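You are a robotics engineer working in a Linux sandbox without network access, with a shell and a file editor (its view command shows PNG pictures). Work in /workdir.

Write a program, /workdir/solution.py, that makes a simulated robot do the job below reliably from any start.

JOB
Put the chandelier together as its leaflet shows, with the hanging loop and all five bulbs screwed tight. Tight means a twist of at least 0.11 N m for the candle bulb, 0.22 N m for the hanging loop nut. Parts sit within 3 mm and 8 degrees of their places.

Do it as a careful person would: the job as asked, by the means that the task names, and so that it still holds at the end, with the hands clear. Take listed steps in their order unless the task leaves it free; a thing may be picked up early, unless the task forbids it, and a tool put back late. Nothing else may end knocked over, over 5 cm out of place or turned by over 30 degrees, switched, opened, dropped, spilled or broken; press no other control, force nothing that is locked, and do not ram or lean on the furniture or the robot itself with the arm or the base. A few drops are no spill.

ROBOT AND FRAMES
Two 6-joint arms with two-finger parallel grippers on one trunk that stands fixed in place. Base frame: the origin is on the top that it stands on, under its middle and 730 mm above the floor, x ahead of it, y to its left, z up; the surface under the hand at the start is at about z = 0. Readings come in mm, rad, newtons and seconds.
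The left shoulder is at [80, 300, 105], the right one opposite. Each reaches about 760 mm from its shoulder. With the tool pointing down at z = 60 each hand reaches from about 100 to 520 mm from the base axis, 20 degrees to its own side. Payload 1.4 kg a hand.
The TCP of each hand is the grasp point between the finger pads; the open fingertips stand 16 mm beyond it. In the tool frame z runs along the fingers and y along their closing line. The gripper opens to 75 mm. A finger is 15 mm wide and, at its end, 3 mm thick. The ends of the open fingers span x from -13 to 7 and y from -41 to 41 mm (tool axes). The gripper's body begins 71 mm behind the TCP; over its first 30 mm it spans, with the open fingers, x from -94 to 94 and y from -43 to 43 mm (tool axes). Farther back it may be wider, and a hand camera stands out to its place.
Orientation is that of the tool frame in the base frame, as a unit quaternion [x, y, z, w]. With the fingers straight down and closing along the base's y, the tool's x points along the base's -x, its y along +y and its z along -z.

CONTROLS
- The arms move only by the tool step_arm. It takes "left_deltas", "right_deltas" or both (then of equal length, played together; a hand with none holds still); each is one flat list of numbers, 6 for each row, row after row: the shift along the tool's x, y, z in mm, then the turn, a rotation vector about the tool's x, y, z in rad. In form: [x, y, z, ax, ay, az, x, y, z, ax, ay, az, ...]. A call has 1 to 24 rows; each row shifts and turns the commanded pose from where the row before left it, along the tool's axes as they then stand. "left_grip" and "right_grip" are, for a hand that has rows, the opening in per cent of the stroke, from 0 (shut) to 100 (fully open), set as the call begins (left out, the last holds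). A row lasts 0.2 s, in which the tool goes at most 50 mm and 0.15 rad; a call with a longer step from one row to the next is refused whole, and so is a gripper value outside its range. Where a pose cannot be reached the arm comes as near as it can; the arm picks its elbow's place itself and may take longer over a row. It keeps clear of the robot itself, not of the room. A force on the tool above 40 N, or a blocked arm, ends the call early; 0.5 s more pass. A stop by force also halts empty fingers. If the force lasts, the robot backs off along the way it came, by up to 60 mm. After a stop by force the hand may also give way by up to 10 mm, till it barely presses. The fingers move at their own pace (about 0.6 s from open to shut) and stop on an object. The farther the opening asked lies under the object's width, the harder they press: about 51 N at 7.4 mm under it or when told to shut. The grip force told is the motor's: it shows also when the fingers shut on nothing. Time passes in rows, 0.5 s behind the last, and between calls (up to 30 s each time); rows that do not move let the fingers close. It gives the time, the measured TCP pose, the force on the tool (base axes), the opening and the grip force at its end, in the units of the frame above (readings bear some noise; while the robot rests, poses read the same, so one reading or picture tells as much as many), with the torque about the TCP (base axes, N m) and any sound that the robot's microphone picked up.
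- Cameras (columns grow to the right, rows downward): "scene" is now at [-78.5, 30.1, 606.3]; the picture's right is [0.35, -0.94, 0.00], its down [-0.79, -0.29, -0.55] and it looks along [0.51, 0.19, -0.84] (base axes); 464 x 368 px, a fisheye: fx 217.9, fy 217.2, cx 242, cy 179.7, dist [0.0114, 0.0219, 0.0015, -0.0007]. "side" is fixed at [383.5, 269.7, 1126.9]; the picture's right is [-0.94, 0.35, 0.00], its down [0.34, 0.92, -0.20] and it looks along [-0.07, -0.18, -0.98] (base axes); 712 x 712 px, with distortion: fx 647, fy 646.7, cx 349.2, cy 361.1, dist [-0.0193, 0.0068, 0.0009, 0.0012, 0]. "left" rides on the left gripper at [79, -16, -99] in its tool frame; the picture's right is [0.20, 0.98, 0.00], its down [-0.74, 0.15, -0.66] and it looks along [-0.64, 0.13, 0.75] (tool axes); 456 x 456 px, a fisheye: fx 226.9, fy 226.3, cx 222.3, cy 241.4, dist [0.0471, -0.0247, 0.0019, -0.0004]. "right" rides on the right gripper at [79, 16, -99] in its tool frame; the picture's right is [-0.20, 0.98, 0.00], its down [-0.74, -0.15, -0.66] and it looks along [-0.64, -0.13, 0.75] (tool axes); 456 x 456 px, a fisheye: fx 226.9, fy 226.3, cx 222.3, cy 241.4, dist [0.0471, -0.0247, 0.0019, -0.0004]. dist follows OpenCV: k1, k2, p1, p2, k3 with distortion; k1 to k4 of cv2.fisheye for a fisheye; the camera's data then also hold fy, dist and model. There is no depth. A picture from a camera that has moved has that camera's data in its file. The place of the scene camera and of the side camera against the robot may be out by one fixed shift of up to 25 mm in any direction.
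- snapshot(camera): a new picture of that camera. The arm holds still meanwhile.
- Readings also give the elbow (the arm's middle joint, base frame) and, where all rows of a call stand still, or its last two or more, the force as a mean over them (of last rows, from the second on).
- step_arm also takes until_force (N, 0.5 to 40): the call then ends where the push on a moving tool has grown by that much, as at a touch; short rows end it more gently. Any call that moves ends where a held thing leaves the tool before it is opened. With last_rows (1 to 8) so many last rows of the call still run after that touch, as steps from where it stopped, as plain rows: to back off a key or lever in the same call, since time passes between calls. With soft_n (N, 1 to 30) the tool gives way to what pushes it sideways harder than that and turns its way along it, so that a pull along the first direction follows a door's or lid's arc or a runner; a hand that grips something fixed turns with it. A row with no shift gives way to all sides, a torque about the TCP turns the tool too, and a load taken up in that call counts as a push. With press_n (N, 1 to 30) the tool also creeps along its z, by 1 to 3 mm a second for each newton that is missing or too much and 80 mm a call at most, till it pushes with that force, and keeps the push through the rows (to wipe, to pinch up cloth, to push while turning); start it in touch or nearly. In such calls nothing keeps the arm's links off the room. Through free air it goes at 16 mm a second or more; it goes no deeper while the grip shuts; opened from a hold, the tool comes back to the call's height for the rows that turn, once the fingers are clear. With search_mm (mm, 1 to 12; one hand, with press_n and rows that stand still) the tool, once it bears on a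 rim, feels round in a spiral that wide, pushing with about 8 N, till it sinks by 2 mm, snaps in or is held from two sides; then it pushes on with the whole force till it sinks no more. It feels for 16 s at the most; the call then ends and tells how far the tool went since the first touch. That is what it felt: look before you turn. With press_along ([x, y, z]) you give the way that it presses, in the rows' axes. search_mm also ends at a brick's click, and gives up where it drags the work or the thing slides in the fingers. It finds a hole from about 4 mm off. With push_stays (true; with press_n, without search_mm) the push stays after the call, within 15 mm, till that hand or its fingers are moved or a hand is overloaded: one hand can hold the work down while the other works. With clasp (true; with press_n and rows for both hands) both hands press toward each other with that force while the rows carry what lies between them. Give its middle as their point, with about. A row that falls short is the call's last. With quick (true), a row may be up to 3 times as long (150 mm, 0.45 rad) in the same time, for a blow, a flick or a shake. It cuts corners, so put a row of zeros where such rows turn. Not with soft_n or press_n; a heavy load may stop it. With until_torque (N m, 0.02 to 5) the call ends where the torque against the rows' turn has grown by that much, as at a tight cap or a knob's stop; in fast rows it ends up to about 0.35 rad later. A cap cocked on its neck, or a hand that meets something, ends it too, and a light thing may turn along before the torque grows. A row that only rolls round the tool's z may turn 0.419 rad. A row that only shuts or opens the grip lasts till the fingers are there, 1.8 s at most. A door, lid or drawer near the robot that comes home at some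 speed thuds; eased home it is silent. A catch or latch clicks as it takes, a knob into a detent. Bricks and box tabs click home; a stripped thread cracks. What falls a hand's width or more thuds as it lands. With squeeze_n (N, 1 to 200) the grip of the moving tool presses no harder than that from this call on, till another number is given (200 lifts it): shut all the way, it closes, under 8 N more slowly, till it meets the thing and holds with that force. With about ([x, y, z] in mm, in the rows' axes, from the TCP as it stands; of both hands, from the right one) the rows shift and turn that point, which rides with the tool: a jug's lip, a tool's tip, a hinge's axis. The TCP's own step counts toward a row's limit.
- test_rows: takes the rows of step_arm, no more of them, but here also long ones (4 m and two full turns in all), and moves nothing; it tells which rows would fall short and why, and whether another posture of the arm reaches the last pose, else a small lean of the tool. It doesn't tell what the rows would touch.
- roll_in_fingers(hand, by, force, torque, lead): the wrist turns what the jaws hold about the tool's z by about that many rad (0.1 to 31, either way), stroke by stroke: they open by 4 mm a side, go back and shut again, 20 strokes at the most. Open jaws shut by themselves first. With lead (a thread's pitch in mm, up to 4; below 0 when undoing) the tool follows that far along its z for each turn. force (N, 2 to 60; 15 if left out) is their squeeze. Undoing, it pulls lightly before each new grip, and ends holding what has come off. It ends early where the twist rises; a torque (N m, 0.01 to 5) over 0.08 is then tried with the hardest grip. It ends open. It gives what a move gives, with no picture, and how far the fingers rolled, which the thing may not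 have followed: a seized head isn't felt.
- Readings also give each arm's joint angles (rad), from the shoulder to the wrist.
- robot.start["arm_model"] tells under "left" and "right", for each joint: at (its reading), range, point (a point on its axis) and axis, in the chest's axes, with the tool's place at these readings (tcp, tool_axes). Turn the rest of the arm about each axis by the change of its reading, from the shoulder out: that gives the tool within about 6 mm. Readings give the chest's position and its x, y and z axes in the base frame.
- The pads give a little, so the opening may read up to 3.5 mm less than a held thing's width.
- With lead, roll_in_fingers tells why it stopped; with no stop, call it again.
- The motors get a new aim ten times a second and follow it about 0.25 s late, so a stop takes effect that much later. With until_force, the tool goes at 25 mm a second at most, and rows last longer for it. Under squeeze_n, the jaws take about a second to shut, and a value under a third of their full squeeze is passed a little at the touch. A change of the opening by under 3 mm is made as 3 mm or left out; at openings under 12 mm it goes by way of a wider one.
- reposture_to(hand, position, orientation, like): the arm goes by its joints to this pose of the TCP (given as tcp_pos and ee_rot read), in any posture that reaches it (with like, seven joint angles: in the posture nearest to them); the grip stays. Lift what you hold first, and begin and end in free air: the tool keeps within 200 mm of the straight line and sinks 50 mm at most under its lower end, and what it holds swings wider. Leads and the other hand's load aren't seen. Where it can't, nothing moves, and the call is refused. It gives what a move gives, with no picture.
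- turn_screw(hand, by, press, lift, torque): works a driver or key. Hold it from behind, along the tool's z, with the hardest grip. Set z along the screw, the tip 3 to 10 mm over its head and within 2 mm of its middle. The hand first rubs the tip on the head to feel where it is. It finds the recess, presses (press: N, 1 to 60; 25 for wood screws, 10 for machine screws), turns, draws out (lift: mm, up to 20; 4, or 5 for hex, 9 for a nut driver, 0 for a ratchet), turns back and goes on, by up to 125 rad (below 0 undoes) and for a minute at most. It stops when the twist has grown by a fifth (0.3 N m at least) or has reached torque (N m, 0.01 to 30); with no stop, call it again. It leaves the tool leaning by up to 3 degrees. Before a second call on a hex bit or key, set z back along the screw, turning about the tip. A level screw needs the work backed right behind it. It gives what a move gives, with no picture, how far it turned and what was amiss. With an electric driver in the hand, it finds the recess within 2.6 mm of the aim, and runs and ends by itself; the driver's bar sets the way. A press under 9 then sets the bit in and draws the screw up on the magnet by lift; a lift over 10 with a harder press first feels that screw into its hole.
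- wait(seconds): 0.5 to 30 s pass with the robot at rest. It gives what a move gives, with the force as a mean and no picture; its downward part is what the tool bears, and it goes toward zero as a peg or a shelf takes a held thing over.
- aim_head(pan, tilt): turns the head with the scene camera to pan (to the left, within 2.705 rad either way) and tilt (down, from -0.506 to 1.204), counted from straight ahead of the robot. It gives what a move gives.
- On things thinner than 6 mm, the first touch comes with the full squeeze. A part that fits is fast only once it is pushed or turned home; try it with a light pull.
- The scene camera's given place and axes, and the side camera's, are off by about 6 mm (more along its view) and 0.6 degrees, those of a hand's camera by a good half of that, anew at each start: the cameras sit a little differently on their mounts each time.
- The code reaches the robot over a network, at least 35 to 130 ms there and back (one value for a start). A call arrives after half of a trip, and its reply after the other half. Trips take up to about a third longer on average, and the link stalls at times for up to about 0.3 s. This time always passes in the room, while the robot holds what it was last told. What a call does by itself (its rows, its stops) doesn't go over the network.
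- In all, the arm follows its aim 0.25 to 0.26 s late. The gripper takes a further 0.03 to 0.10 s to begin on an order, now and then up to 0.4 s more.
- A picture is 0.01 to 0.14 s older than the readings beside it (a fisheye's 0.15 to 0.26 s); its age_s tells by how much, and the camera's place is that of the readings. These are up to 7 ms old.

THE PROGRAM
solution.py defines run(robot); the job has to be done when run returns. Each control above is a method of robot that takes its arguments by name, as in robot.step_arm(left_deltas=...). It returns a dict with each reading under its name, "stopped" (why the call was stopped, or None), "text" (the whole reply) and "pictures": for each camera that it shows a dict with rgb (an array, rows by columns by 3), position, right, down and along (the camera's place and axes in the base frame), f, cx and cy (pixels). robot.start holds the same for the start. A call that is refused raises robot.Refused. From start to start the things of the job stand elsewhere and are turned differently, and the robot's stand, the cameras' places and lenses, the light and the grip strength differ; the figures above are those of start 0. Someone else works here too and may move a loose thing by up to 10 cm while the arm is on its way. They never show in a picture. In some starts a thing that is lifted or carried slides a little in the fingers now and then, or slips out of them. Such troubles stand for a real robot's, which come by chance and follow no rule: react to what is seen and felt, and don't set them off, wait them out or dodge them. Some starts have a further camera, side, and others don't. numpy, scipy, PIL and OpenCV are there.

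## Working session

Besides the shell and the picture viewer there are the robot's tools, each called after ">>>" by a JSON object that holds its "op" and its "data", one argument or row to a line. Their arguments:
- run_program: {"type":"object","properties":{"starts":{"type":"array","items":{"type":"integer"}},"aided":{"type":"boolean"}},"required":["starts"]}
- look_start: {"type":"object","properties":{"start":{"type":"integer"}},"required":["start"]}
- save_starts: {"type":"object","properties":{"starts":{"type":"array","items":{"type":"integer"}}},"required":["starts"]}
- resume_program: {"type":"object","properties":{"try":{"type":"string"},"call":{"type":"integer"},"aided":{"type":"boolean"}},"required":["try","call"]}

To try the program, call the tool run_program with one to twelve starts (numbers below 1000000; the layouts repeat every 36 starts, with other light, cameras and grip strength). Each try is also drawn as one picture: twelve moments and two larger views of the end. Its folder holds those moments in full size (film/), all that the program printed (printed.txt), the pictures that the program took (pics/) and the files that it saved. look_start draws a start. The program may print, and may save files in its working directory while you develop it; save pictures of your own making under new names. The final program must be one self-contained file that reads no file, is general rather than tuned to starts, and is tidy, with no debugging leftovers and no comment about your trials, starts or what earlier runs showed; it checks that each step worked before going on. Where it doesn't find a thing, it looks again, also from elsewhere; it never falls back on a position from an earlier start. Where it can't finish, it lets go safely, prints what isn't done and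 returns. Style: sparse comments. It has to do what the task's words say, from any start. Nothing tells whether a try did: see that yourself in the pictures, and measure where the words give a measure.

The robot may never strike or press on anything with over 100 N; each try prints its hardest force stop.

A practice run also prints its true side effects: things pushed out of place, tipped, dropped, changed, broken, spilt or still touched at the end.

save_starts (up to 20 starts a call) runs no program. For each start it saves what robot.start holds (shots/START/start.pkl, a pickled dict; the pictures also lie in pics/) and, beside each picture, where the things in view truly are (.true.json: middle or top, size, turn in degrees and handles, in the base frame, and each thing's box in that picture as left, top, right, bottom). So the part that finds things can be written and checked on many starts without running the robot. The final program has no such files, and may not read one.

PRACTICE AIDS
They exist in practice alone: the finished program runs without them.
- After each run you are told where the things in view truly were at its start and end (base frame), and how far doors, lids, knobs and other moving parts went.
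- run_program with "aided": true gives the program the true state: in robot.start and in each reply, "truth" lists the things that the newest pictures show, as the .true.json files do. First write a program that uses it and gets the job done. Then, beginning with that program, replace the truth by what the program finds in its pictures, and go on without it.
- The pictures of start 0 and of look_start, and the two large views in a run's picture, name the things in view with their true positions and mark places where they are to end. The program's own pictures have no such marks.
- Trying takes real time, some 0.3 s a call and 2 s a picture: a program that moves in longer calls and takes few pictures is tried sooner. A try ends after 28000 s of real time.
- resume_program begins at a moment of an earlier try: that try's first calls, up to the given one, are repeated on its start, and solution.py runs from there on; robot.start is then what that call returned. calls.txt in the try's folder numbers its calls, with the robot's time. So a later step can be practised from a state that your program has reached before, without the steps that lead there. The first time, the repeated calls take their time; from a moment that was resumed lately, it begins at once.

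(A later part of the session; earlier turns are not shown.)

>>> {"op": "run_program", "data": {
  "starts": [14,15,16,17,18,19,20,21,22,23,24,25]
}}

```text
start 14: the program ran to its end; ended at 729 s after 493 calls; force stops 0; side effects: none; picture: runs/021_start14/film.png
truly, at the start (base frame, mm): chandelier frame middle [406.0, 94.0, 115.0], turned -90.0 degrees; brass drip cup middle [493.0, 469.0, 27.0], turned -90.0 degrees; candle sleeve middle [208.0, 344.0, 40.0], turned 80.0 degrees; brass drip cup middle [493.0, 384.0, 27.0], turned -90.0 degrees; candle sleeve middle [241.0, 163.0, 40.0], turned -18.0 degrees; brass drip cup middle [494.0, 299.0, 27.0], turned -90.0 degrees; candle sleeve middle [259.0, 310.0, 40.0], turned 86.0 degrees; brass drip cup middle [408.0, 469.0, 27.0], turned -90.0 degrees; candle sleeve middle [246.0, 465.0, 40.0], turned -54.0 degrees; brass drip cup middle [408.0, 384.0, 27.0], turned -90.0 degrees; candle sleeve middle [216.0, 247.0, 40.0], turned 58.0 degrees; brass column foot middle [566.0, -200.0, 15.0], turned -2.0 degrees; wooden column vase middle [241.0, -350.0, 25.0], turned 115.0 degrees; green column ball middle [249.0, -215.0, 29.0], turned 163.0 degrees; brass column neck middle [195.0, -281.0, 14.0], turned -151.0 degrees; candle bulb middle [345.0, -373.0, 17.0], turned -43.0 degrees
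truly, at the end (base frame, mm): chandelier frame middle [414.0, 84.0, 115.0], turned -99.0 degrees; brass drip cup middle [493.0, 469.0, 27.0], turned -90.0 degrees; candle sleeve middle [209.0, 344.0, 40.0], turned 80.0 degrees; brass drip cup middle [493.0, 384.0, 27.0], turned -90.0 degrees; candle sleeve middle [241.0, 163.0, 40.0], turned -18.0 degrees; brass drip cup middle [494.0, 299.0, 27.0], turned -90.0 degrees; candle sleeve middle [259.0, 310.0, 40.0], turned 86.0 degrees; brass drip cup middle [408.0, 469.0, 27.0], turned -90.0 degrees; candle sleeve middle [246.0, 465.0, 40.0], turned -54.0 degrees; brass drip cup middle [408.0, 384.0, 27.0], turned -90.0 degrees; candle sleeve middle [216.0, 247.0, 40.0], turned 58.0 degrees; brass column foot middle [402.0, 86.0, 95.0], turned 69.0 degrees; wooden column vase middle [402.0, 86.0, 128.0], turned -137.0 degrees; green column ball middle [402.0, 86.0, 170.0], turned -165.0 degrees; brass column neck middle [402.0, 86.0, 194.0], turned -57.0 degrees; candle bulb middle [345.0, -373.0, 17.0], turned -43.0 degrees

start 15: the program ran to its end; ended at 246 s after 113 calls; force stops 0; side effects: none; picture: runs/021_start15/film.png
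truly, at the start (base frame, mm): chandelier frame middle [401.0, 114.0, 115.0], turned -92.0 degrees; brass drip cup middle [501.0, 486.0, 27.0], turned -92.0 degrees; candle sleeve middle [267.0, 330.0, 40.0], turned 139.0 degrees; brass drip cup middle [498.0, 401.0, 27.0], turned -92.0 degrees; candle sleeve middle [211.0, 186.0, 40.0], turned -66.0 degrees; brass drip cup middle [496.0, 316.0, 27.0], turned -92.0 degrees; candle sleeve middle [172.0, 363.0, 12.0], turned 88.0 degrees; brass drip cup middle [416.0, 488.0, 27.0], turned -92.0 degrees; candle sleeve middle [349.0, 306.0, 40.0], turned 85.0 degrees; brass drip cup middle [413.0, 403.0, 27.0], turned -92.0 degrees; candle sleeve middle [172.0, 443.0, 12.0], turned -88.0 degrees; brass column foot middle [537.0, -177.0, 18.0], turned 120.0 degrees; wooden column vase middle [360.0, -99.0, 37.0], turned -4.0 degrees; green column ball middle [285.0, -299.0, 29.0], turned -139.0 degrees; brass column neck middle [179.0, -248.0, 15.0], turned 154.0 degrees; candle bulb middle [452.0, -157.0, 29.0], turned -43.0 degrees
truly, at the end (base frame, mm): chandelier frame middle [401.0, 114.0, 115.0], turned -92.0 degrees; brass drip cup middle [501.0, 486.0, 27.0], turned -92.0 degrees; candle sleeve middle [267.0, 330.0, 40.0], turned 139.0 degrees; brass drip cup middle [498.0, 401.0, 27.0], turned -92.0 degrees; candle sleeve middle [211.0, 186.0, 40.0], turned -66.0 degrees; brass drip cup middle [496.0, 316.0, 27.0], turned -92.0 degrees; candle sleeve middle [172.0, 363.0, 12.0], turned 88.0 degrees; brass drip cup middle [416.0, 488.0, 27.0], turned -92.0 degrees; candle sleeve middle [349.0, 306.0, 40.0], turned 85.0 degrees; brass drip cup middle [413.0, 403.0, 27.0], turned -92.0 degrees; candle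 sleeve middle [172.0, 443.0, 12.0], turned -88.0 degrees; brass column foot middle [537.0, -177.0, 18.0], turned 120.0 degrees; wooden column vase middle [360.0, -99.0, 37.0], turned -4.0 degrees; green column ball middle [285.0, -299.0, 29.0], turned -139.0 degrees; brass column neck middle [179.0, -248.0, 15.0], turned 154.0 degrees; candle bulb middle [452.0, -157.0, 29.0], turned -43.0 degrees
foot: no way to grip it and put it on
foot: no way to grip it and put it on
[112 236s] FAILED 0 foot

start 16: the program ran to its end; ended at 884 s after 531 calls; force stops 0; side effects: none; picture: runs/021_start16/film.png
truly, at the start (base frame, mm): chandelier frame middle [410.0, 63.0, 115.0], turned 88.0 degrees; brass drip cup middle [485.0, 465.0, 27.0], turned -90.0 degrees; candle sleeve middle [253.0, 498.0, 40.0], turned 11.0 degrees; brass drip cup middle [485.0, 380.0, 27.0], turned -90.0 degrees; candle sleeve middle [208.0, 153.0, 40.0], turned -10.0 degrees; brass drip cup middle [485.0, 295.0, 27.0], turned -90.0 degrees; candle sleeve middle [196.0, 452.0, 40.0], turned -6.0 degrees; brass drip cup middle [400.0, 465.0, 27.0], turned -90.0 degrees; candle sleeve middle [364.0, 278.0, 40.0], turned -167.0 degrees; brass drip cup middle [400.0, 380.0, 27.0], turned -90.0 degrees; candle sleeve middle [161.0, 546.0, 12.0], turned -151.0 degrees; brass column foot middle [168.0, -176.0, 8.0], turned 52.0 degrees; wooden column vase middle [574.0, -331.0, 25.0], turned 163.0 degrees; green column ball middle [215.0, -328.0, 29.0], turned 132.0 degrees; brass column neck middle [166.0, -88.0, 8.0], turned 83.0 degrees; candle bulb middle [405.0, -349.0, 16.0], turned 82.0 degrees
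truly, at the end (base frame, mm): chandelier frame middle [405.0, 66.0, 115.0], turned 82.0 degrees; brass drip cup middle [485.0, 465.0, 27.0], turned -90.0 degrees; candle sleeve middle [253.0, 498.0, 40.0], turned 11.0 degrees; brass drip cup middle [485.0, 380.0, 27.0], turned -90.0 degrees; candle sleeve middle [208.0, 153.0, 40.0], turned -10.0 degrees; brass drip cup middle [485.0, 295.0, 27.0], turned -90.0 degrees; candle sleeve middle [196.0, 452.0, 40.0], turned -6.0 degrees; brass drip cup middle [400.0, 465.0, 27.0], turned -90.0 degrees; candle sleeve middle [364.0, 278.0, 40.0], turned -167.0 degrees; brass drip cup middle [400.0, 380.0, 27.0], turned -90.0 degrees; candle sleeve middle [161.0, 546.0, 12.0], turned -151.0 degrees; brass column foot middle [416.0, 64.0, 95.0], turned 171.0 degrees; wooden column vase middle [417.0, 65.0, 128.0], turned 173.0 degrees; green column ball middle [417.0, 65.0, 170.0], turned 159.0 degrees; brass column neck middle [417.0, 65.0, 194.0], turned -177.0 degrees; candle bulb middle [405.0, -349.0, 16.0], turned 82.0 degrees
loop: the arm was stopped

start 17: the program ran to its end; ended at 739 s after 484 calls; force stops 0; side effects: none; picture: runs/021_start17/film.png
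truly, at the start (base frame, mm): chandelier frame middle [397.0, 90.0, 115.0], turned -90.0 degrees; brass drip cup middle [485.0, 465.0, 27.0], turned -90.0 degrees; candle sleeve middle [240.0, 335.0, 40.0], turned 15.0 degrees; brass drip cup middle [485.0, 380.0, 27.0], turned -90.0 degrees; candle sleeve middle [217.0, 421.0, 40.0], turned 117.0 degrees; brass drip cup middle [485.0, 295.0, 27.0], turned -90.0 degrees; candle sleeve middle [207.0, 97.0, 40.0], turned -31.0 degrees; brass drip cup middle [400.0, 465.0, 27.0], turned -90.0 degrees; candle sleeve middle [341.0, 278.0, 40.0], turned -105.0 degrees; brass drip cup middle [400.0, 380.0, 27.0], turned -90.0 degrees; candle sleeve middle [209.0, 377.0, 40.0], turned -168.0 degrees; brass column foot middle [436.0, -95.0, 20.0], turned 178.0 degrees; wooden column vase middle [321.0, -407.0, 18.0], turned -8.0 degrees; green column ball middle [376.0, -372.0, 17.0], turned -104.0 degrees; brass column neck middle [361.0, -233.0, 20.0], turned -176.0 degrees; candle bulb middle [256.0, -126.0, 29.0], turned -66.0 degrees
truly, at the end (base frame, mm): chandelier frame middle [390.0, 109.0, 115.0], turned -120.0 degrees; brass drip cup middle [485.0, 465.0, 27.0], turned -90.0 degrees; candle sleeve middle [240.0, 335.0, 40.0], turned 15.0 degrees; brass drip cup middle [485.0, 380.0, 27.0], turned -90.0 degrees; candle sleeve middle [217.0, 421.0, 40.0], turned 117.0 degrees; brass drip cup middle [485.0, 295.0, 27.0], turned -90.0 degrees; candle sleeve middle [207.0, 97.0, 40.0], turned -31.0 degrees; brass drip cup middle [400.0, 465.0, 27.0], turned -90.0 degrees; candle sleeve middle [341.0, 278.0, 40.0], turned -105.0 degrees; brass drip cup middle [400.0, 380.0, 27.0], turned -90.0 degrees; candle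 sleeve middle [209.0, 377.0, 40.0], turned -168.0 degrees; brass column foot middle [381.0, 115.0, 95.0], turned 172.0 degrees; wooden column vase middle [381.0, 115.0, 128.0], turned 108.0 degrees; green column ball middle [380.0, 115.0, 170.0], turned -94.0 degrees; brass column neck middle [381.0, 115.0, 194.0], turned 176.0 degrees; candle bulb middle [256.0, -126.0, 29.0], turned -66.0 degrees
loop: the loop has come off
loop: no loop in sight
[484 739s] FAILED 4 loop

start 18: the program ran to its end; ended at 871 s after 547 calls; force stops 0; side effects: none; picture: runs/021_start18/film.png
truly, at the start (base frame, mm): chandelier frame middle [397.0, 90.0, 115.0], turned -90.0 degrees; brass drip cup middle [485.0, 465.0, 27.0], turned -90.0 degrees; candle sleeve middle [236.0, 293.0, 40.0], turned 96.0 degrees; brass drip cup middle [485.0, 380.0, 27.0], turned -90.0 degrees; candle sleeve middle [563.0, 534.0, 12.0], turned 120.0 degrees; brass drip cup middle [485.0, 295.0, 27.0], turned -90.0 degrees; candle sleeve middle [203.0, 91.0, 40.0], turned 83.0 degrees; brass drip cup middle [400.0, 465.0, 27.0], turned -90.0 degrees; candle sleeve middle [229.0, 472.0, 40.0], turned -136.0 degrees; brass drip cup middle [400.0, 380.0, 27.0], turned -90.0 degrees; candle sleeve middle [157.0, 389.0, 12.0], turned -79.0 degrees; brass column foot middle [231.0, -351.0, 15.0], turned 142.0 degrees; wooden column vase middle [568.0, -303.0, 25.0], turned -110.0 degrees; green column ball middle [264.0, -221.0, 29.0], turned 118.0 degrees; brass column neck middle [420.0, -125.0, 20.0], turned 64.0 degrees; candle bulb middle [438.0, -195.0, 30.0], turned 45.0 degrees
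truly, at the end (base frame, mm): chandelier frame middle [407.0, 85.0, 115.0], turned -97.0 degrees; brass drip cup middle [485.0, 465.0, 27.0], turned -90.0 degrees; candle sleeve middle [236.0, 293.0, 40.0], turned 96.0 degrees; brass drip cup middle [485.0, 380.0, 27.0], turned -90.0 degrees; candle sleeve middle [563.0, 534.0, 12.0], turned 120.0 degrees; brass drip cup middle [485.0, 295.0, 27.0], turned -90.0 degrees; candle sleeve middle [203.0, 91.0, 40.0], turned 83.0 degrees; brass drip cup middle [400.0, 465.0, 27.0], turned -90.0 degrees; candle sleeve middle [229.0, 472.0, 40.0], turned -136.0 degrees; brass drip cup middle [400.0, 380.0, 27.0], turned -90.0 degrees; candle sleeve middle [157.0, 389.0, 12.0], turned -79.0 degrees; brass column foot middle [395.0, 86.0, 95.0], turned -87.0 degrees; wooden column vase middle [395.0, 87.0, 128.0], turned -59.0 degrees; green column ball middle [395.0, 86.0, 170.0], turned 158.0 degrees; brass column neck middle [395.0, 86.0, 194.0], turned 81.0 degrees; candle bulb middle [438.0, -195.0, 30.0], turned 45.0 degrees
ball: the ball isn't where it was

start 19: the program ran to its end; ended at 810 s after 503 calls; force stops 0; side effects: none; picture: runs/021_start19/film.png
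truly, at the start (base frame, mm): chandelier frame middle [376.0, 107.0, 115.0], turned 92.0 degrees; brass drip cup middle [477.0, 468.0, 27.0], turned -90.0 degrees; candle sleeve middle [256.0, 511.0, 40.0], turned 159.0 degrees; brass drip cup middle [477.0, 383.0, 27.0], turned -90.0 degrees; candle sleeve middle [312.0, 558.0, 12.0], turned 179.0 degrees; brass drip cup middle [477.0, 298.0, 27.0], turned -90.0 degrees; candle sleeve middle [199.0, 123.0, 40.0], turned -28.0 degrees; brass drip cup middle [392.0, 468.0, 27.0], turned -90.0 degrees; candle sleeve middle [167.0, 544.0, 12.0], turned -135.0 degrees; brass drip cup middle [392.0, 383.0, 27.0], turned -90.0 degrees; candle sleeve middle [335.0, 281.0, 40.0], turned 142.0 degrees; brass column foot middle [226.0, -128.0, 20.0], turned 47.0 degrees; wooden column vase middle [322.0, -322.0, 37.0], turned -67.0 degrees; green column ball middle [398.0, -309.0, 29.0], turned 159.0 degrees; brass column neck middle [335.0, -191.0, 20.0], turned 120.0 degrees; candle bulb middle [438.0, -91.0, 29.0], turned -69.0 degrees
truly, at the end (base frame, mm): chandelier frame middle [376.0, 112.0, 115.0], turned 86.0 degrees; brass drip cup middle [477.0, 468.0, 27.0], turned -90.0 degrees; candle sleeve middle [256.0, 511.0, 40.0], turned 159.0 degrees; brass drip cup middle [477.0, 383.0, 27.0], turned -90.0 degrees; candle sleeve middle [312.0, 558.0, 12.0], turned 179.0 degrees; brass drip cup middle [477.0, 298.0, 27.0], turned -90.0 degrees; candle sleeve middle [200.0, 123.0, 40.0], turned -28.0 degrees; brass drip cup middle [392.0, 468.0, 27.0], turned -90.0 degrees; candle sleeve middle [167.0, 544.0, 12.0], turned -135.0 degrees; brass drip cup middle [392.0, 383.0, 27.0], turned -90.0 degrees; candle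 sleeve middle [335.0, 281.0, 40.0], turned 142.0 degrees; brass column foot middle [388.0, 111.0, 95.0], turned 58.0 degrees; wooden column vase middle [388.0, 111.0, 128.0], turned -62.0 degrees; green column ball middle [388.0, 111.0, 170.0], turned -164.0 degrees; brass column neck middle [388.0, 111.0, 195.0], turned 147.0 degrees; candle bulb middle [438.0, -91.0, 29.0], turned -69.0 degrees
ball: the arm was stopped

start 20: the program ran to its end; ended at 248 s after 155 calls; force stops 0; side effects: chandelier ball is still touched; picture: runs/021_start20/film.png
truly, at the start (base frame, mm): chandelier frame middle [397.0, 90.0, 115.0], turned -90.0 degrees; brass drip cup middle [485.0, 465.0, 27.0], turned -90.0 degrees; candle sleeve middle [258.0, 397.0, 40.0], turned -100.0 degrees; brass drip cup middle [485.0, 380.0, 27.0], turned -90.0 degrees; candle sleeve middle [249.0, 461.0, 40.0], turned -139.0 degrees; brass drip cup middle [485.0, 295.0, 27.0], turned -90.0 degrees; candle sleeve middle [266.0, 336.0, 40.0], turned 119.0 degrees; brass drip cup middle [400.0, 465.0, 27.0], turned -90.0 degrees; candle sleeve middle [197.0, 139.0, 40.0], turned 69.0 degrees; brass drip cup middle [400.0, 380.0, 27.0], turned -90.0 degrees; candle sleeve middle [181.0, 406.0, 28.0], turned -38.0 degrees; brass column foot middle [234.0, -349.0, 15.0], turned 2.0 degrees; wooden column vase middle [544.0, -352.0, 25.0], turned -23.0 degrees; green column ball middle [240.0, -270.0, 29.0], turned -118.0 degrees; brass column neck middle [548.0, -255.0, 14.0], turned -134.0 degrees; candle bulb middle [495.0, -84.0, 29.0], turned 104.0 degrees
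truly, at the end (base frame, mm): chandelier frame middle [397.0, 90.0, 115.0], turned -90.0 degrees; brass drip cup middle [485.0, 465.0, 27.0], turned -90.0 degrees; candle sleeve middle [258.0, 397.0, 40.0], turned -100.0 degrees; brass drip cup middle [485.0, 380.0, 27.0], turned -90.0 degrees; candle sleeve middle [249.0, 461.0, 40.0], turned -139.0 degrees; brass drip cup middle [485.0, 295.0, 27.0], turned -90.0 degrees; candle sleeve middle [266.0, 336.0, 40.0], turned 119.0 degrees; brass drip cup middle [400.0, 465.0, 27.0], turned -90.0 degrees; candle sleeve middle [197.0, 139.0, 40.0], turned 69.0 degrees; brass drip cup middle [400.0, 380.0, 27.0], turned -90.0 degrees; candle sleeve middle [181.0, 406.0, 28.0], turned -38.0 degrees; brass column foot middle [386.0, 90.0, 95.0], turned 144.0 degrees; wooden column vase middle [385.0, 89.0, 128.0], turned 128.0 degrees; green column ball middle [243.0, -269.0, 71.0], turned -118.0 degrees; brass column neck middle [548.0, -255.0, 14.0], turned -134.0 degrees; candle bulb middle [495.0, -84.0, 29.0], turned 104.0 degrees
ball: no free way
ball: out of reach
[155 248s] FAILED 2 ball
Traceback (most recent call last):
  File "solution.py", line 2401, in guarded
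    try: f(robot)
         ~^^^^^^^
  File "solution.py", line 2408, in <lambda>
    guarded(robot,lambda r: work(fresh(r),only=[0,1,2,3,4] if s<22 else [[5,6,10,11,15,16],[7,8,12,13,17,18],[5,9,10,14,15,19],[6,9,11,14,16,19]][s-22],limit=800))
                            ~~~~^^^^^^^^^^^^^^^^^^^^^^^^^^^^^^^^^^^^^^^^^^^^^^^^^^^^^^^^^^^^^^^^^^^^^^^^^^^^^^^^^^^^^^^^^^^^^^^^^^^^^^^^^^^^^^^^^^^^^^^^^^^^^^^^^^
  File "solution.py", line 2397, in work
    b.free_hands(); checkpoint(b,'END')
    ~~~~~~~~~~~~^^
  File "solution.py", line 2233, in free_hands
    self.set_aside(arm)
    ~~~~~~~~~~~~~~^^^^^
  File "solution.py", line 2247, in set_aside
    self.slide(arm, shift(0, 0, 15) @ arm.tool, 10, False)
    ~~~~~~~~~~^^^^^^^^^^^^^^^^^^^^^^^^^^^^^^^^^^^^^^^^^^^^
  File "solution.py", line 1757, in slide
    line = arm.line(tool)
  File "solution.py", line 1273, in line
    raise Stuck("out of reach")
<run_path>.Stuck: out of reach

start 21: the program ran to its end; ended at 765 s after 536 calls; force stops 0; side effects: none; picture: runs/021_start21/film.png
truly, at the start (base frame, mm): chandelier frame middle [397.0, 90.0, 115.0], turned -90.0 degrees; brass drip cup middle [485.0, 465.0, 27.0], turned -90.0 degrees; candle sleeve middle [462.0, 524.0, 28.0], turned -67.0 degrees; brass drip cup middle [485.0, 380.0, 27.0], turned -90.0 degrees; candle sleeve middle [219.0, 185.0, 40.0], turned 178.0 degrees; brass drip cup middle [485.0, 295.0, 27.0], turned -90.0 degrees; candle sleeve middle [288.0, 487.0, 40.0], turned -73.0 degrees; brass drip cup middle [400.0, 465.0, 27.0], turned -90.0 degrees; candle sleeve middle [196.0, 234.0, 40.0], turned 78.0 degrees; brass drip cup middle [400.0, 380.0, 27.0], turned -90.0 degrees; candle sleeve middle [149.0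, 146.0, 12.0], turned 103.0 degrees; brass column foot middle [325.0, -125.0, 20.0], turned -90.0 degrees; wooden column vase middle [322.0, -376.0, 25.0], turned -61.0 degrees; green column ball middle [489.0, -352.0, 17.0], turned -20.0 degrees; brass column neck middle [158.0, -138.0, 8.0], turned 128.0 degrees; candle bulb middle [403.0, -296.0, 29.0], turned -6.0 degrees
truly, at the end (base frame, mm): chandelier frame middle [398.0, 105.0, 115.0], turned -112.0 degrees; brass drip cup middle [485.0, 465.0, 27.0], turned -90.0 degrees; candle sleeve middle [462.0, 524.0, 28.0], turned -67.0 degrees; brass drip cup middle [485.0, 380.0, 27.0], turned -90.0 degrees; candle sleeve middle [219.0, 185.0, 40.0], turned 178.0 degrees; brass drip cup middle [485.0, 295.0, 27.0], turned -90.0 degrees; candle sleeve middle [288.0, 487.0, 40.0], turned -73.0 degrees; brass drip cup middle [400.0, 465.0, 27.0], turned -90.0 degrees; candle sleeve middle [196.0, 234.0, 40.0], turned 78.0 degrees; brass drip cup middle [400.0, 380.0, 27.0], turned -90.0 degrees; candle sleeve middle [149.0, 146.0, 12.0], turned 103.0 degrees; brass column foot middle [387.0, 110.0, 95.0], turned -75.0 degrees; wooden column vase middle [387.0, 110.0, 128.0], turned -27.0 degrees; green column ball middle [387.0, 109.0, 170.0], turned 35.0 degrees; brass column neck middle [387.0, 109.0, 194.0], turned 148.0 degrees; candle bulb middle [403.0, -296.0, 29.0], turned -6.0 degrees

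start 22: the program ran to its end; ended at 884 s after 582 calls; force stops 0; side effects: none; picture: runs/021_start22/film.png
truly, at the start (base frame, mm): chandelier frame middle [393.0, -45.0, 115.0], turned -94.0 degrees; brass drip cup middle [485.0, 365.0, 27.0], turned -90.0 degrees; candle sleeve middle [139.0, 410.0, 12.0], turned -144.0 degrees; brass drip cup middle [485.0, 280.0, 27.0], turned -90.0 degrees; candle sleeve middle [350.0, 136.0, 40.0], turned -64.0 degrees; brass drip cup middle [485.0, 195.0, 27.0], turned -90.0 degrees; candle sleeve middle [202.0, -5.0, 40.0], turned -58.0 degrees; brass drip cup middle [400.0, 365.0, 27.0], turned -90.0 degrees; candle sleeve middle [444.0, 424.0, 28.0], turned 137.0 degrees; brass drip cup middle [400.0, 280.0, 27.0], turned -90.0 degrees; candle sleeve middle [153.0, 46.0, 12.0], turned -90.0 degrees; brass column foot middle [160.0, -331.0, 8.0], turned 140.0 degrees; wooden column vase middle [526.0, -458.0, 25.0], turned -46.0 degrees; green column ball middle [407.0, -399.0, 29.0], turned -20.0 degrees; brass column neck middle [305.0, -353.0, 20.0], turned -67.0 degrees; candle bulb middle [259.0, -473.0, 17.0], turned -156.0 degrees
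truly, at the end (base frame, mm): chandelier frame middle [402.0, -28.0, 115.0], turned -95.0 degrees; brass drip cup middle [485.0, 365.0, 27.0], turned -90.0 degrees; candle sleeve middle [139.0, 410.0, 12.0], turned -144.0 degrees; brass drip cup middle [512.0, -39.0, 99.0], turned -133.0 degrees; candle sleeve middle [350.0, 136.0, 40.0], turned -64.0 degrees; brass drip cup middle [485.0, 195.0, 27.0], turned -90.0 degrees; candle sleeve middle [512.0, -38.0, 123.0], turned -87.0 degrees; brass drip cup middle [439.0, 85.0, 99.0], turned -132.0 degrees; candle sleeve middle [438.0, 85.0, 123.0], turned 85.0 degrees; brass drip cup middle [400.0, 280.0, 27.0], turned -90.0 degrees; candle sleeve middle [153.0, 46.0, 12.0], turned -90.0 degrees; brass column foot middle [160.0, -331.0, 8.0], turned 140.0 degrees; wooden column vase middle [526.0, -458.0, 25.0], turned -46.0 degrees; green column ball middle [407.0, -399.0, 29.0], turned -20.0 degrees; brass column neck middle [305.0, -353.0, 20.0], turned -67.0 degrees; candle bulb middle [438.0, 85.0, 184.0], turned 103.0 degrees

start 23: the program ran to its end; ended at 662 s after 419 calls; force stops 0; side effects: none; picture: runs/021_start23/film.png
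truly, at the start (base frame, mm): chandelier frame middle [397.0, 90.0, 115.0], turned -90.0 degrees; brass drip cup middle [485.0, 465.0, 27.0], turned -90.0 degrees; candle sleeve middle [248.0, 281.0, 40.0], turned -103.0 degrees; brass drip cup middle [485.0, 380.0, 27.0], turned -90.0 degrees; candle sleeve middle [270.0, 397.0, 40.0], turned -64.0 degrees; brass drip cup middle [485.0, 295.0, 27.0], turned -90.0 degrees; candle sleeve middle [388.0, 306.0, 40.0], turned 19.0 degrees; brass drip cup middle [400.0, 465.0, 27.0], turned -90.0 degrees; candle sleeve middle [218.0, 118.0, 40.0], turned -108.0 degrees; brass drip cup middle [400.0, 380.0, 27.0], turned -90.0 degrees; candle sleeve middle [154.0, 339.0, 12.0], turned -95.0 degrees; brass column foot middle [486.0, -371.0, 8.0], turned 33.0 degrees; wooden column vase middle [226.0, -312.0, 37.0], turned 83.0 degrees; green column ball middle [165.0, -62.0, 17.0], turned 130.0 degrees; brass column neck middle [244.0, -250.0, 20.0], turned -91.0 degrees; candle bulb middle [578.0, -292.0, 17.0], turned -45.0 degrees
truly, at the end (base frame, mm): chandelier frame middle [396.0, 96.0, 115.0], turned -91.0 degrees; brass drip cup middle [485.0, 465.0, 27.0], turned -90.0 degrees; candle sleeve middle [248.0, 281.0, 40.0], turned -104.0 degrees; brass drip cup middle [424.0, 211.0, 99.0], turned -116.0 degrees; candle sleeve middle [270.0, 397.0, 40.0], turned -64.0 degrees; brass drip cup middle [285.0, 26.0, 99.0], turned -140.0 degrees; candle sleeve middle [424.0, 211.0, 123.0], turned 10.0 degrees; brass drip cup middle [400.0, 465.0, 27.0], turned -90.0 degrees; candle sleeve middle [285.0, 26.0, 123.0], turned -132.0 degrees; brass drip cup middle [400.0, 380.0, 27.0], turned -90.0 degrees; candle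 sleeve middle [154.0, 339.0, 12.0], turned -95.0 degrees; brass column foot middle [486.0, -371.0, 8.0], turned 33.0 degrees; wooden column vase middle [226.0, -312.0, 37.0], turned 83.0 degrees; green column ball middle [165.0, -62.0, 17.0], turned 130.0 degrees; brass column neck middle [244.0, -250.0, 20.0], turned -91.0 degrees; candle bulb middle [578.0, -292.0, 17.0], turned -45.0 degrees

start 24: the program ran to its end; ended at 804 s after 493 calls; force stops 0; side effects: none; picture: runs/021_start24/film.png
truly, at the start (base frame, mm): chandelier frame middle [397.0, 90.0, 115.0], turned -90.0 degrees; brass drip cup middle [485.0, 465.0, 27.0], turned -90.0 degrees; candle sleeve middle [293.0, 402.0, 40.0], turned -51.0 degrees; brass drip cup middle [485.0, 380.0, 27.0], turned -90.0 degrees; candle sleeve middle [401.0, 319.0, 40.0], turned 82.0 degrees; brass drip cup middle [485.0, 295.0, 27.0], turned -90.0 degrees; candle sleeve middle [312.0, 255.0, 40.0], turned -17.0 degrees; brass drip cup middle [400.0, 465.0, 27.0], turned -90.0 degrees; candle sleeve middle [159.0, 210.0, 12.0], turned 91.0 degrees; brass drip cup middle [400.0, 380.0, 27.0], turned -90.0 degrees; candle sleeve middle [156.0, 339.0, 12.0], turned -86.0 degrees; brass column foot middle [408.0, -310.0, 20.0], turned 105.0 degrees; wooden column vase middle [529.0, -368.0, 25.0], turned 143.0 degrees; green column ball middle [161.0, -117.0, 17.0], turned -50.0 degrees; brass column neck middle [350.0, -239.0, 20.0], turned 175.0 degrees; candle bulb middle [250.0, -102.0, 29.0], turned -34.0 degrees
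truly, at the end (base frame, mm): chandelier frame middle [393.0, 86.0, 115.0], turned -102.0 degrees; brass drip cup middle [271.0, 37.0, 99.0], turned -171.0 degrees; candle sleeve middle [293.0, 402.0, 40.0], turned -51.0 degrees; brass drip cup middle [501.0, 64.0, 99.0], turned -141.0 degrees; candle sleeve middle [271.0, 38.0, 123.0], turned 21.0 degrees; brass drip cup middle [485.0, 295.0, 27.0], turned -90.0 degrees; candle sleeve middle [501.0, 64.0, 123.0], turned -46.0 degrees; brass drip cup middle [400.0, 465.0, 27.0], turned -90.0 degrees; candle sleeve middle [159.0, 210.0, 12.0], turned 91.0 degrees; brass drip cup middle [400.0, 380.0, 27.0], turned -90.0 degrees; candle sleeve middle [156.0, 339.0, 12.0], turned -86.0 degrees; brass column foot middle [408.0, -310.0, 20.0], turned 105.0 degrees; wooden column vase middle [529.0, -368.0, 25.0], turned 143.0 degrees; green column ball middle [161.0, -117.0, 17.0], turned -50.0 degrees; brass column neck middle [350.0, -239.0, 20.0], turned 175.0 degrees; candle bulb middle [271.0, 38.0, 184.0], turned -104.0 degrees

start 25: the program ran to its end; ended at 765 s after 492 calls; force stops 0; side effects: none; picture: runs/021_start25/film.png
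truly, at the start (base frame, mm): chandelier frame middle [390.0, 60.0, 115.0], turned -94.0 degrees; brass drip cup middle [506.0, 427.0, 27.0], turned -94.0 degrees; candle sleeve middle [148.0, 218.0, 12.0], turned 87.0 degrees; brass drip cup middle [500.0, 342.0, 27.0], turned -94.0 degrees; candle sleeve middle [229.0, 169.0, 40.0], turned -173.0 degrees; brass drip cup middle [493.0, 258.0, 27.0], turned -94.0 degrees; candle sleeve middle [352.0, 293.0, 40.0], turned 153.0 degrees; brass drip cup middle [421.0, 434.0, 27.0], turned -94.0 degrees; candle sleeve middle [302.0, 366.0, 40.0], turned 71.0 degrees; brass drip cup middle [415.0, 349.0, 27.0], turned -94.0 degrees; candle sleeve middle [222.0, 447.0, 40.0], turned 116.0 degrees; brass column foot middle [498.0, -279.0, 20.0], turned 4.0 degrees; wooden column vase middle [433.0, -118.0, 37.0], turned -3.0 degrees; green column ball middle [395.0, -246.0, 29.0], turned -9.0 degrees; brass column neck middle [276.0, -106.0, 20.0], turned 17.0 degrees; candle bulb middle [500.0, -120.0, 28.0], turned 119.0 degrees
truly, at the end (base frame, mm): chandelier frame middle [388.0, 60.0, 115.0], turned -97.0 degrees; brass drip cup middle [429.0, 172.0, 99.0], turned -135.0 degrees; candle sleeve middle [148.0, 218.0, 12.0], turned 87.0 degrees; brass drip cup middle [269.0, 3.0, 99.0], turned -154.0 degrees; candle sleeve middle [229.0, 169.0, 40.0], turned -173.0 degrees; brass drip cup middle [493.0, 258.0, 27.0], turned -94.0 degrees; candle sleeve middle [269.0, 3.0, 123.0], turned 98.0 degrees; brass drip cup middle [421.0, 434.0, 27.0], turned -94.0 degrees; candle sleeve middle [428.0, 171.0, 123.0], turned 38.0 degrees; brass drip cup middle [415.0, 349.0, 27.0], turned -94.0 degrees; candle sleeve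 middle [222.0, 447.0, 40.0], turned 116.0 degrees; brass column foot middle [498.0, -279.0, 20.0], turned 4.0 degrees; wooden column vase middle [433.0, -118.0, 37.0], turned -3.0 degrees; green column ball middle [395.0, -246.0, 29.0], turned -9.0 degrees; brass column neck middle [275.0, -106.0, 20.0], turned 17.0 degrees; candle bulb middle [500.0, -120.0, 28.0], turned 119.0 degrees
```

```bash
cd /workdir; grep -A200 "SEAT 4" runs/021_start14/log.txt | grep -v "grasp error\|retry part" | cut -c1-150 | head -130
```

```text
[271 342s] checkpoint SEAT 4 loop cpu 61
[276 351s] inspect loop 0.40 [ 0.   -0.06  0.43  0.03 -0.02  0.01] 106.24
[276 351s] PICK loop right 6.29 direct 0 [476.92 -66.84  22.84] 75.00
[278 362s] take 14 [-0.03  0.2   1.03  0.   -0.02 -0.01]
[280 364s] take 0 [ 0.   -0.    0.09 -0.   -0.02 -0.  ]
[283 367s] width 25.20 25.80
[285 370s] in hand [ 0.42 -0.51  1.45 -0.03 -0.   -0.01]
[285 370s] put on 0.15 release 12.00
[288 380s] watch 170.00
[290 380s] enter [  0.14  -0.64 -15.26] [ 3.04 -0.63] [394.75  98.62   0.02]
[293 382s] enter [ 1.78 -0.5  -7.72] [ 1.67 -4.11] [394.72  98.62   0.02]
[296 384s] enter [-0.68  0.96 -2.98] [-6.17 -4.64] [394.7   98.63   0.02]
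[299 385s] enter [-0.01 -0.06 -0.72] [-15.18  -1.04] [394.68  98.63   0.02]
[302 388s] enter [-0.19 -0.17  8.56] [ 10.74 -10.39] [394.5   98.68   0.02]
[305 396s] stroke True 105/105 height 5.53 dragged -0.03 True [-0.21 -0.2 ] [394.26  98.3    0.02] 0.14 24.80
[305 396s] regrip right [120.  70. 105.]
[317 412s] width 25.20
[319 417s] stroke True 119/119 height 4.32 dragged -0.20 True [-0.19 -0.17] [394.32  98.07   0.02] 0.09 24.80
[319 417s] regrip right [125.  70. 110.]
[324 425s] retry 0 (0.09 430) (0.70 436) (0.12 236) (0.46 234)
[330 432s] width 24.80
[332 437s] stroke True 123/124 height 3.65 dragged -0.16 True [-0.28 -0.26] [394.91  98.26   0.02] 0.12 24.80
[332 437s] regrip right [125.  70. 110.]
[338 448s] width 28.40
[340 454s] stroke True 125/124 height 3.34 dragged -0.21 False [-0.25  0.02] [396.2   97.42   0.02] 0.08 26.60
[340 454s] regrip right [115.  70. 100.]
[345 462s] retry 0 (0.18 307) (0.70 300) (0.40 276) (0.47 280)
[348 466s] width 27.80
[350 470s] stroke True 114/115 height 2.67 dragged 0.27 True [ 0.12 -0.29] [395.39  97.57   0.01] 0.10 25.20
[350 470s] regrip right [125.  70. 110.]
[357 481s] width 24.40
[359 486s] stroke True 125/124 height 2.00 dragged -1.22 True [-0.04 -0.25] [401.08  95.38   0.03] 0.13 24.40
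[359 486s] regrip right [125.  70. 110.]
[376 506s] width 27.60
[378 511s] retry 0 (0.37 418) (0.68 443) (0.41 314) (0.21 321)
[378 511s] stroke True 126/124 height 1.47 dragged 4.26 False [-0.22  0.1 ] [400.34  92.22  -0.04] 0.09 25.60
[378 511s] regrip right [105.  65.  95.]
[383 520s] retry 0 (0.42 358) (0.62 324) (0.43 327) (0.40 324)
[388 524s] width 25.20
[390 528s] stroke True 78/78 height 1.30 dragged -0.39 True [-0.65 -0.03] [399.74  83.56  -0.03] 0.19 25.20
[392 531s] stroke True 23/23 height 1.21 dragged -0.29 True [-0.67 -0.06] [399.92  82.79  -0.03] 0.15 25.20
[392 531s] regrip right [120.  65. 110.]
[398 540s] width 24.20
[400 547s] stroke True 19/19 height 1.11 dragged 0.13 True [-0.34  0.01] [399.54  83.03  -0.03] 0.10 24.20
[402 551s] stroke True 19/19 height 1.01 dragged -0.10 True [-0.48  0.03] [399.85  82.99  -0.03] 0.16 24.20
[404 555s] stroke True 19/19 height 0.97 dragged 0.05 True [-0.45  0.04] [399.95  83.31  -0.03] 0.13 24.20
[407 562s] stroke True 19/19 height 0.99 dragged 0.02 True [-0.44  0.05] [400.14  83.68  -0.03] 0.16 24.20
[409 566s] stroke True 19/19 height 0.81 dragged -0.15 True [-0.46 -0.01] [400.19  83.98  -0.03] 0.18 24.20
[411 570s] stroke True 19/19 height 0.63 dragged -0.02 True [-0.51  0.07] [399.94  83.72  -0.03] 0.14 24.20
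[411 570s] regrip right [120.  65. 110.]
[419 581s] width 35.80
[420 584s] STOPPED step_arm stopped in row 12 (right hand): the torque grew by the amount asked; the commanded pose is now the measured one
[421 584s] stroke False 6/19 height 0.80 dragged -0.09 True [-0.16  0.06] [400.83  82.14  -0.03] -0.13 35.80
[423 588s] stroke True 6/7 height 0.64 dragged 0.18 True [-0.13  0.01] [399.83  82.92  -0.03] 0.14 35.80
[425 591s] stroke True 18/19 height 0.61 dragged -0.11 True [-0.13  0.06] [399.92  83.14  -0.03] 0.15 35.80
[427 595s] stroke True 18/19 height 0.48 dragged 0.14 True [-0.14  0.05] [399.9   83.14  -0.03] 0.13 35.80
[427 595s] regrip right [85. 65. 75.]
[433 602s] width 25.60
[435 608s] stroke True 19/19 height 0.36 dragged 0.50 True [-0.44 -0.01] [400.04  82.55  -0.04] 0.11 25.40
[437 613s] stroke True 19/19 height 0.18 dragged -0.06 False [-0.44 -0.08] [400.34  83.47  -0.04] 0.20 25.40
[439 618s] stroke True 20/19 height 0.12 dragged 0.06 True [-0.5  -0.08] [400.33  83.11  -0.04] 0.15 25.40
[441 624s] stroke True 19/19 height 0.03 dragged -0.12 True [-0.49 -0.16] [400.14  83.26  -0.04] 0.13 25.40
[441 624s] regrip left [130.  60.  35.]
[454 642s] width 24.40
[456 646s] stroke True 19/19 height 0.27 dragged 0.15 True [-0.32 -0.21] [400.    83.07  -0.04] 0.09 24.40
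[458 651s] stroke True 19/19 height 0.21 dragged -0.08 True [-0.37 -0.03] [400.09  82.86  -0.04] 0.10 24.40
[460 656s] stroke True 19/19 height 0.11 dragged -0.04 True [-0.31  0.16] [400.18  82.77  -0.04] 0.15 24.40
[462 661s] stroke True 19/19 height -0.11 dragged 0.02 True [-0.27  0.16] [400.31  82.86  -0.04] 0.16 24.40
[464 668s] stroke True 19/19 height -0.09 dragged -0.09 True [-0.27  0.17] [400.2   82.75  -0.04] 0.12 24.40
[466 672s] stroke True 19/19 height -0.16 dragged -0.08 True [-0.12  0.21] [400.19  83.02  -0.04] 0.15 24.40
[468 676s] stroke True 18/18 height -0.22 dragged -0.02 True [-0.13  0.16] [400.27  83.1   -0.04] 0.07 24.40
[468 676s] regrip left [125.  50.  30.]
[476 687s] width 25.20
[478 692s] stroke True 19/19 height -0.34 dragged 0.11 False [-0.14  0.15] [399.99  82.95  -0.04] 0.14 25.00
[480 696s] stroke True 19/19 height -0.43 dragged -0.03 True [-0.12  0.16] [399.97  82.8   -0.04] 0.16 25.00
[482 700s] stroke True 19/19 height -0.45 dragged -0.02 True [-0.15  0.16] [400.04  82.82  -0.04] 0.14 25.00
[484 707s] stroke True 18/19 height -0.54 dragged 0.06 True [-0.13  0.23] [400.13  83.18  -0.04] 0.28 24.80
[486 713s] stroke True 18/19 height -0.71 dragged -0.03 True [-0.09  0.27] [400.23  82.75  -0.04] 0.59 24.80
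[488 719s] stroke True 17/19 height -0.78 dragged 6.13 True [0.02 0.26] [403.02  90.74  -0.15] 0.80 25.20
[493 729s] checkpoint END cpu 101
```

```bash
cd /workdir; cat > dev/strokes.py <<'E'
import sys,glob,re
for d in sorted(glob.glob('/workdir/runs/%03d_start*'%int(sys.argv[1]))):
    if len(sys.argv)>2 and d.split('start')[-1] not in sys.argv[2:]: continue
    out=''
    for l in open(d+'/log.txt'):
        if 'SEAT' in l or 'END' in l or 'TROUBLE' in l:
            if '/' in out: print(d.split('start')[-1],out,l.strip()[:40] if 'TROUBLE' in l else '')
            out=l.split('SEAT')[-1].split('cpu')[0].strip()+': ' if 'SEAT' in l else ''
        m=re.search(r'stroke (\w+) (\S+) height (\S+) dragged (\S+) (\w+) .*\] (\S+) (\S+)$',l)
        if m: out+='%s%s h%.1f m%s%s%s%s, '%('' if m[1]=='True' else '!',m[2] if m[1]!='True' else '/'+m[2].split('/')[1],float(m[3]),m[6].lstrip('0'),' D%s'%m[4] if abs(float(m[4]))>1.5 else '','' if m[5]=='True' else '?',' w%.0f'%float(m[7]) if abs(float(m[7])-25)>2 and abs(float(m[7])-33)>1.5 else '')
        m=re.search(r'regrip (\w)',l)
        if m: out+=m[1].upper()+' '
E
python3 dev/strokes.py 21 16 17 18 19 21 22 23 24 25
```

```text
16 /110 h8.4 m.08?, R /23 h7.3 m.09, R /101 h6.0 m.15, R /128 h4.4 m.09, R /124 h3.3 m.14 w28, L /133 h2.4 m.09, L /124 h2.0 m.09 D4.37, L /101 h1.8 m.09, L /138 h1.1 m.07, L /19 h1.0 m.19, /19 h0.9 m.20, /19 h0.9 m.17, /19 h0.8 m.17, /19 h0.7 m.17, /19 h0.6 m.17, L /19 h0.4 m.11, /19 h0.3 m.11?, /19 h0.3 m.15?, /19 h0.3 m.16, /19 h0.2 m.19, L /19 h0.4 m.20, /19 h0.3 m.17, /19 h0.2 m.18, /19 h0.1 m.19, /19 h-0.1 m.15, /19 h-0.1 m.13, L !5/19 h-0.2 m-0.13 w35, /7 h-0.3 m.06 w35, /19 h-0.4 m.17 w35, /19 h-0.4 m.13 w35, /19 h-0.4 m.15 w35, /19 h-0.5 m.18 w35, /19 h-0.6 m.14 w35, L /19 h-0.6 m.16, /19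 h-0.7 m.23, /19 h-0.8 m.36, /19 h-0.8 m.44, /19 h-0.9 m.60, /19 h-1.0 m.64 D1.60, L !3/19 h-0.9 m-0.01, !1/7 h-1.0 m.00,  
17 4 loop: /96 h12.9 m.10, R /128 h12.2 m.07 D-4.65? w5, R /119 h11.6 m.12?, R !37/124 h11.3 m-0.15?, !86/87 h11.1 m.10?, R !12/124 h11.1 m.17? w6, /110 h10.5 m.12? w5, R /124 h10.1 m.18?, R /124 h9.3 m.13? w36, R /119 h8.6 m.07?, R /124 h8.0 m.17?, R /124 h7.4 m.09? w36, R /119 h7.0 m.17?, R /60 h6.4 m.16?, R /124 h5.7 m.15?, R /124 h5.0 m.39?, R  [431 643s] TROUBLE the loop has come off
18 4 loop: /101 h8.6 m.12?, R /64 h7.4 m.15, R /124 h5.0 m.12 w36, R /119 h4.3 m.10, R /124 h3.2 m.10, R !24/124 h3.1 m.13 w29, /101 h2.7 m.09 w28, R /110 h2.2 m.12 D-1.62, R /64 h1.9 m.15 D4.01, R /115 h1.3 m.13, R /41 h1.4 m.12, /46 h1.2 m.09, /19 h1.1 m.14, /18 h0.8 m.11, R /19 h0.7 m.08 w36, /19 h0.7 m.14 w36, /19 h0.6 m.16 w36, /19 h0.7 m.11 w36, /19 h0.5 m.16 w36, /19 h0.5 m.10 w36, R /19 h0.4 m.13, /19 h0.3 m.17, /19 h0.3 m.15, /19 h0.3 m.15, /19 h0.2 m.15, /19 h0.1 m.13, R /19 h-0.1 m.15?, /19 h-0.1 m.14?, /19 h-0.1 m.11?, /19 h-0.2 m.15?, /18 h-0.4 m.10?, L /19 h-0.4 m.16?, /19 h-0.4 m.15?, /19 h-0.4 m.14, /19 h-0.5 m.24, /19 h-0.6 m.57, /19 h-0.5 m.32, /18 h-0.6 m.25, L /19 h-0.9 m.63 w35, /19 h-1.1 m.53 D3.71 w35,  
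19 4 loop: /32 h8.4 m.13, R /119 h6.6 m.13, R /124 h4.8 m.13, R /124 h3.9 m.15 w36, R /119 h3.1 m.13, R /124 h2.4 m.12, R /28 h2.4 m.13 w36, R /105 h2.2 m.09?, R /110 h1.4 m.13, R /62 h1.3 m.12, /19 h1.2 m.15, /19 h1.0 m.17, /19 h0.9 m.11, R /19 h0.8 m.13?, /19 h0.7 m.14, /19 h0.5 m.13?, /19 h0.6 m.19, !6/19 h0.5 m-0.13, R /7 h0.7 m.10, /19 h0.6 m.16, /19 h0.5 m.15, /19 h0.3 m.15, /19 h0.2 m.21, /19 h0.1 m.09, R /19 h0.1 m.17, /19 h-0.1 m.14, /19 h-0.2 m.16, /19 h-0.2 m.13, /18 h-0.3 m.12, R /19 h0.0 m.11 D5.13,  
21 4 loop: /92 h9.6 m.10?, L /115 h8.9 m.11?, L /128 h8.1 m.09?, L /133 h7.2 m.08?, L !32/119 h6.9 m-0.16?, /87 h6.3 m.11?, L /133 h5.7 m.07?, L /124 h5.3 m.12?, L /110 h4.7 m.10?, L /133 h4.0 m.08?, L /14 h3.0 m.10?, /50 h2.8 m.20?, L /128 h1.6 m.10?, L /27 h1.2 m.16?, /19 h1.3 m.15?, /26 h1.3 m.21?, /20 h1.3 m.18?, /19 h1.2 m.19?, /18 h1.0 m.13?, L /19 h0.0 m.14? w36, /19 h-0.4 m.39 w36, /19 h-0.8 m.22, /19 h-0.7 m.18, /19 h-0.9 m.31?, /19 h-0.6 m.33, L /19 h-0.9 m.52?, /19 h-0.9 m.44?, L /19 h-1.1 m.73 D9.38?,  
22 15 bulb: /64 h7.6 m.17, R /73 h7.2 m.15, R /23 h6.8 m.15, R /23 h6.8 m.16, R /23 h6.5 m.17, R /78 h6.2 m.14, R /73 h5.6 m.21, R /73 h5.1 m.19, R /23 h4.9 m.14, R /23 h4.9 m.16, R /73 h4.3 m.16, R /69 h3.9 m.19, R /69 h3.4 m.16, R /69 h2.8 m.17, R /69 h2.4 m.12, R /69 h1.8 m.18, R /69 h1.2 m.11, R /19 h1.1 m.16, /19 h1.1 m.17, /19 h0.8 m.18, R /19 h0.7 m.16, /19 h0.7 m.16, /19 h0.6 m.23, R /19 h0.5 m.32, !5/19 h0.4 m.16, !0/7 h0.4 m.27,  
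22 16 bulb: /96 h7.7 m.06 D3.83, L /138 h6.7 m.12, L /138 h5.7 m.10, L /138 h4.7 m.06, L /138 h3.9 m.09, L /133 h2.9 m.07, L /133 h1.9 m.13, L /87 h1.4 m.09, /27 h1.2 m.13, /19 h1.0 m.08, L /19 h0.9 m.15, /19 h1.0 m.22, !17/19 h0.9 m.17, !0/7 h0.9 m.18,  
23 17 bulb: /105 h7.6 m.04, L /138 h6.7 m.09, L /138 h5.7 m.07, L /138 h4.7 m.08, L /138 h3.7 m.10, L /138 h2.9 m.09, L /138 h1.8 m.12, L /83 h1.3 m.18, /20 h1.1 m.15, /19 h1.0 m.11, /18 h0.9 m.11, L /19 h0.7 m.27, !3/19 h0.6 m.23, !0/7 h0.6 m.20,  
23 18 bulb: /105 h7.6 m.08, R /133 h6.7 m.11, R /133 h5.8 m.08, R /133 h4.7 m.12, R /133 h3.9 m.12, R /133 h3.0 m.08, R /133 h2.1 m.11, R /133 h1.2 m.10, R /19 h0.9 m.14, /19 h0.8 m.15, /19 h0.8 m.29, !11/19 h0.9 m-0.13, !1/7 h0.9 m.07,  
24 15 bulb: /64 h7.6 m.12, R /60 h7.0 m.15, R /60 h6.6 m.15, R /60 h6.2 m.15, R /60 h5.8 m.15, R /60 h5.4 m.16, R /60 h5.1 m.17, R /60 h4.5 m.12, R /60 h4.1 m.17, L /73 h4.0 m.11, L /69 h3.4 m.13, L /69 h3.0 m.08, L /69 h2.6 m.10, L /69 h2.0 m.16, L /69 h1.5 m.14, L /26 h1.2 m.19, /19 h1.0 m.16, /19 h1.0 m.12, L /19 h0.7 m.18, /19 h0.7 m.15, /19 h0.6 m.21, L !4/19 h0.6 m-0.03, !2/7 h0.7 m.02,  
24 19 bulb: /110 h7.3 m.11, R /142 h6.4 m.09, R /142 h5.4 m.11, R /142 h4.3 m.09, R /142 h3.4 m.08, R /142 h2.4 m.16, R /142 h1.4 m.11, R /30 h1.4 m.12, /25 h1.3 m.16, /19 h1.3 m.17, /19 h1.1 m.15, /19 h0.9 m.28, !15/19 h0.7 m.17 D2.04, R /7 h0.8 m.59, /19 h0.6 m1.06 D8.93,  
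25 16 bulb: /32 h7.9 m.16, R /46 h7.5 m.20, R /41 h7.1 m.10, R /41 h6.8 m.16, L /32 h6.7 m.14, L /133 h6.0 m.10, L /133 h5.0 m.10, L /133 h4.2 m.07, L /138 h3.1 m.15, L /133 h2.3 m.05, L /138 h1.3 m.10, L /19 h0.9 m.14, /19 h0.9 m.14, /19 h0.9 m.16, /19 h0.8 m.26, !15/19 h0.8 m.14, !1/7 h0.8 m.17,  
25 19 bulb: /101 h7.4 m.08 D1.72, R /142 h6.4 m.12, R /142 h5.4 m.05, R /142 h4.5 m.07, R /142 h3.5 m.12, R /142 h2.5 m.13, R /142 h1.4 m.13, R /39 h1.3 m.14, /21 h1.2 m.13, /19 h1.1 m.11, /19 h0.9 m.13, /19 h0.8 m.15, /19 h0.7 m.22, R !2/19 h0.7 m.04, /7 h0.7 m.18, !3/19 h0.6 m.29, !2/7 h0.7 m.36,  
```

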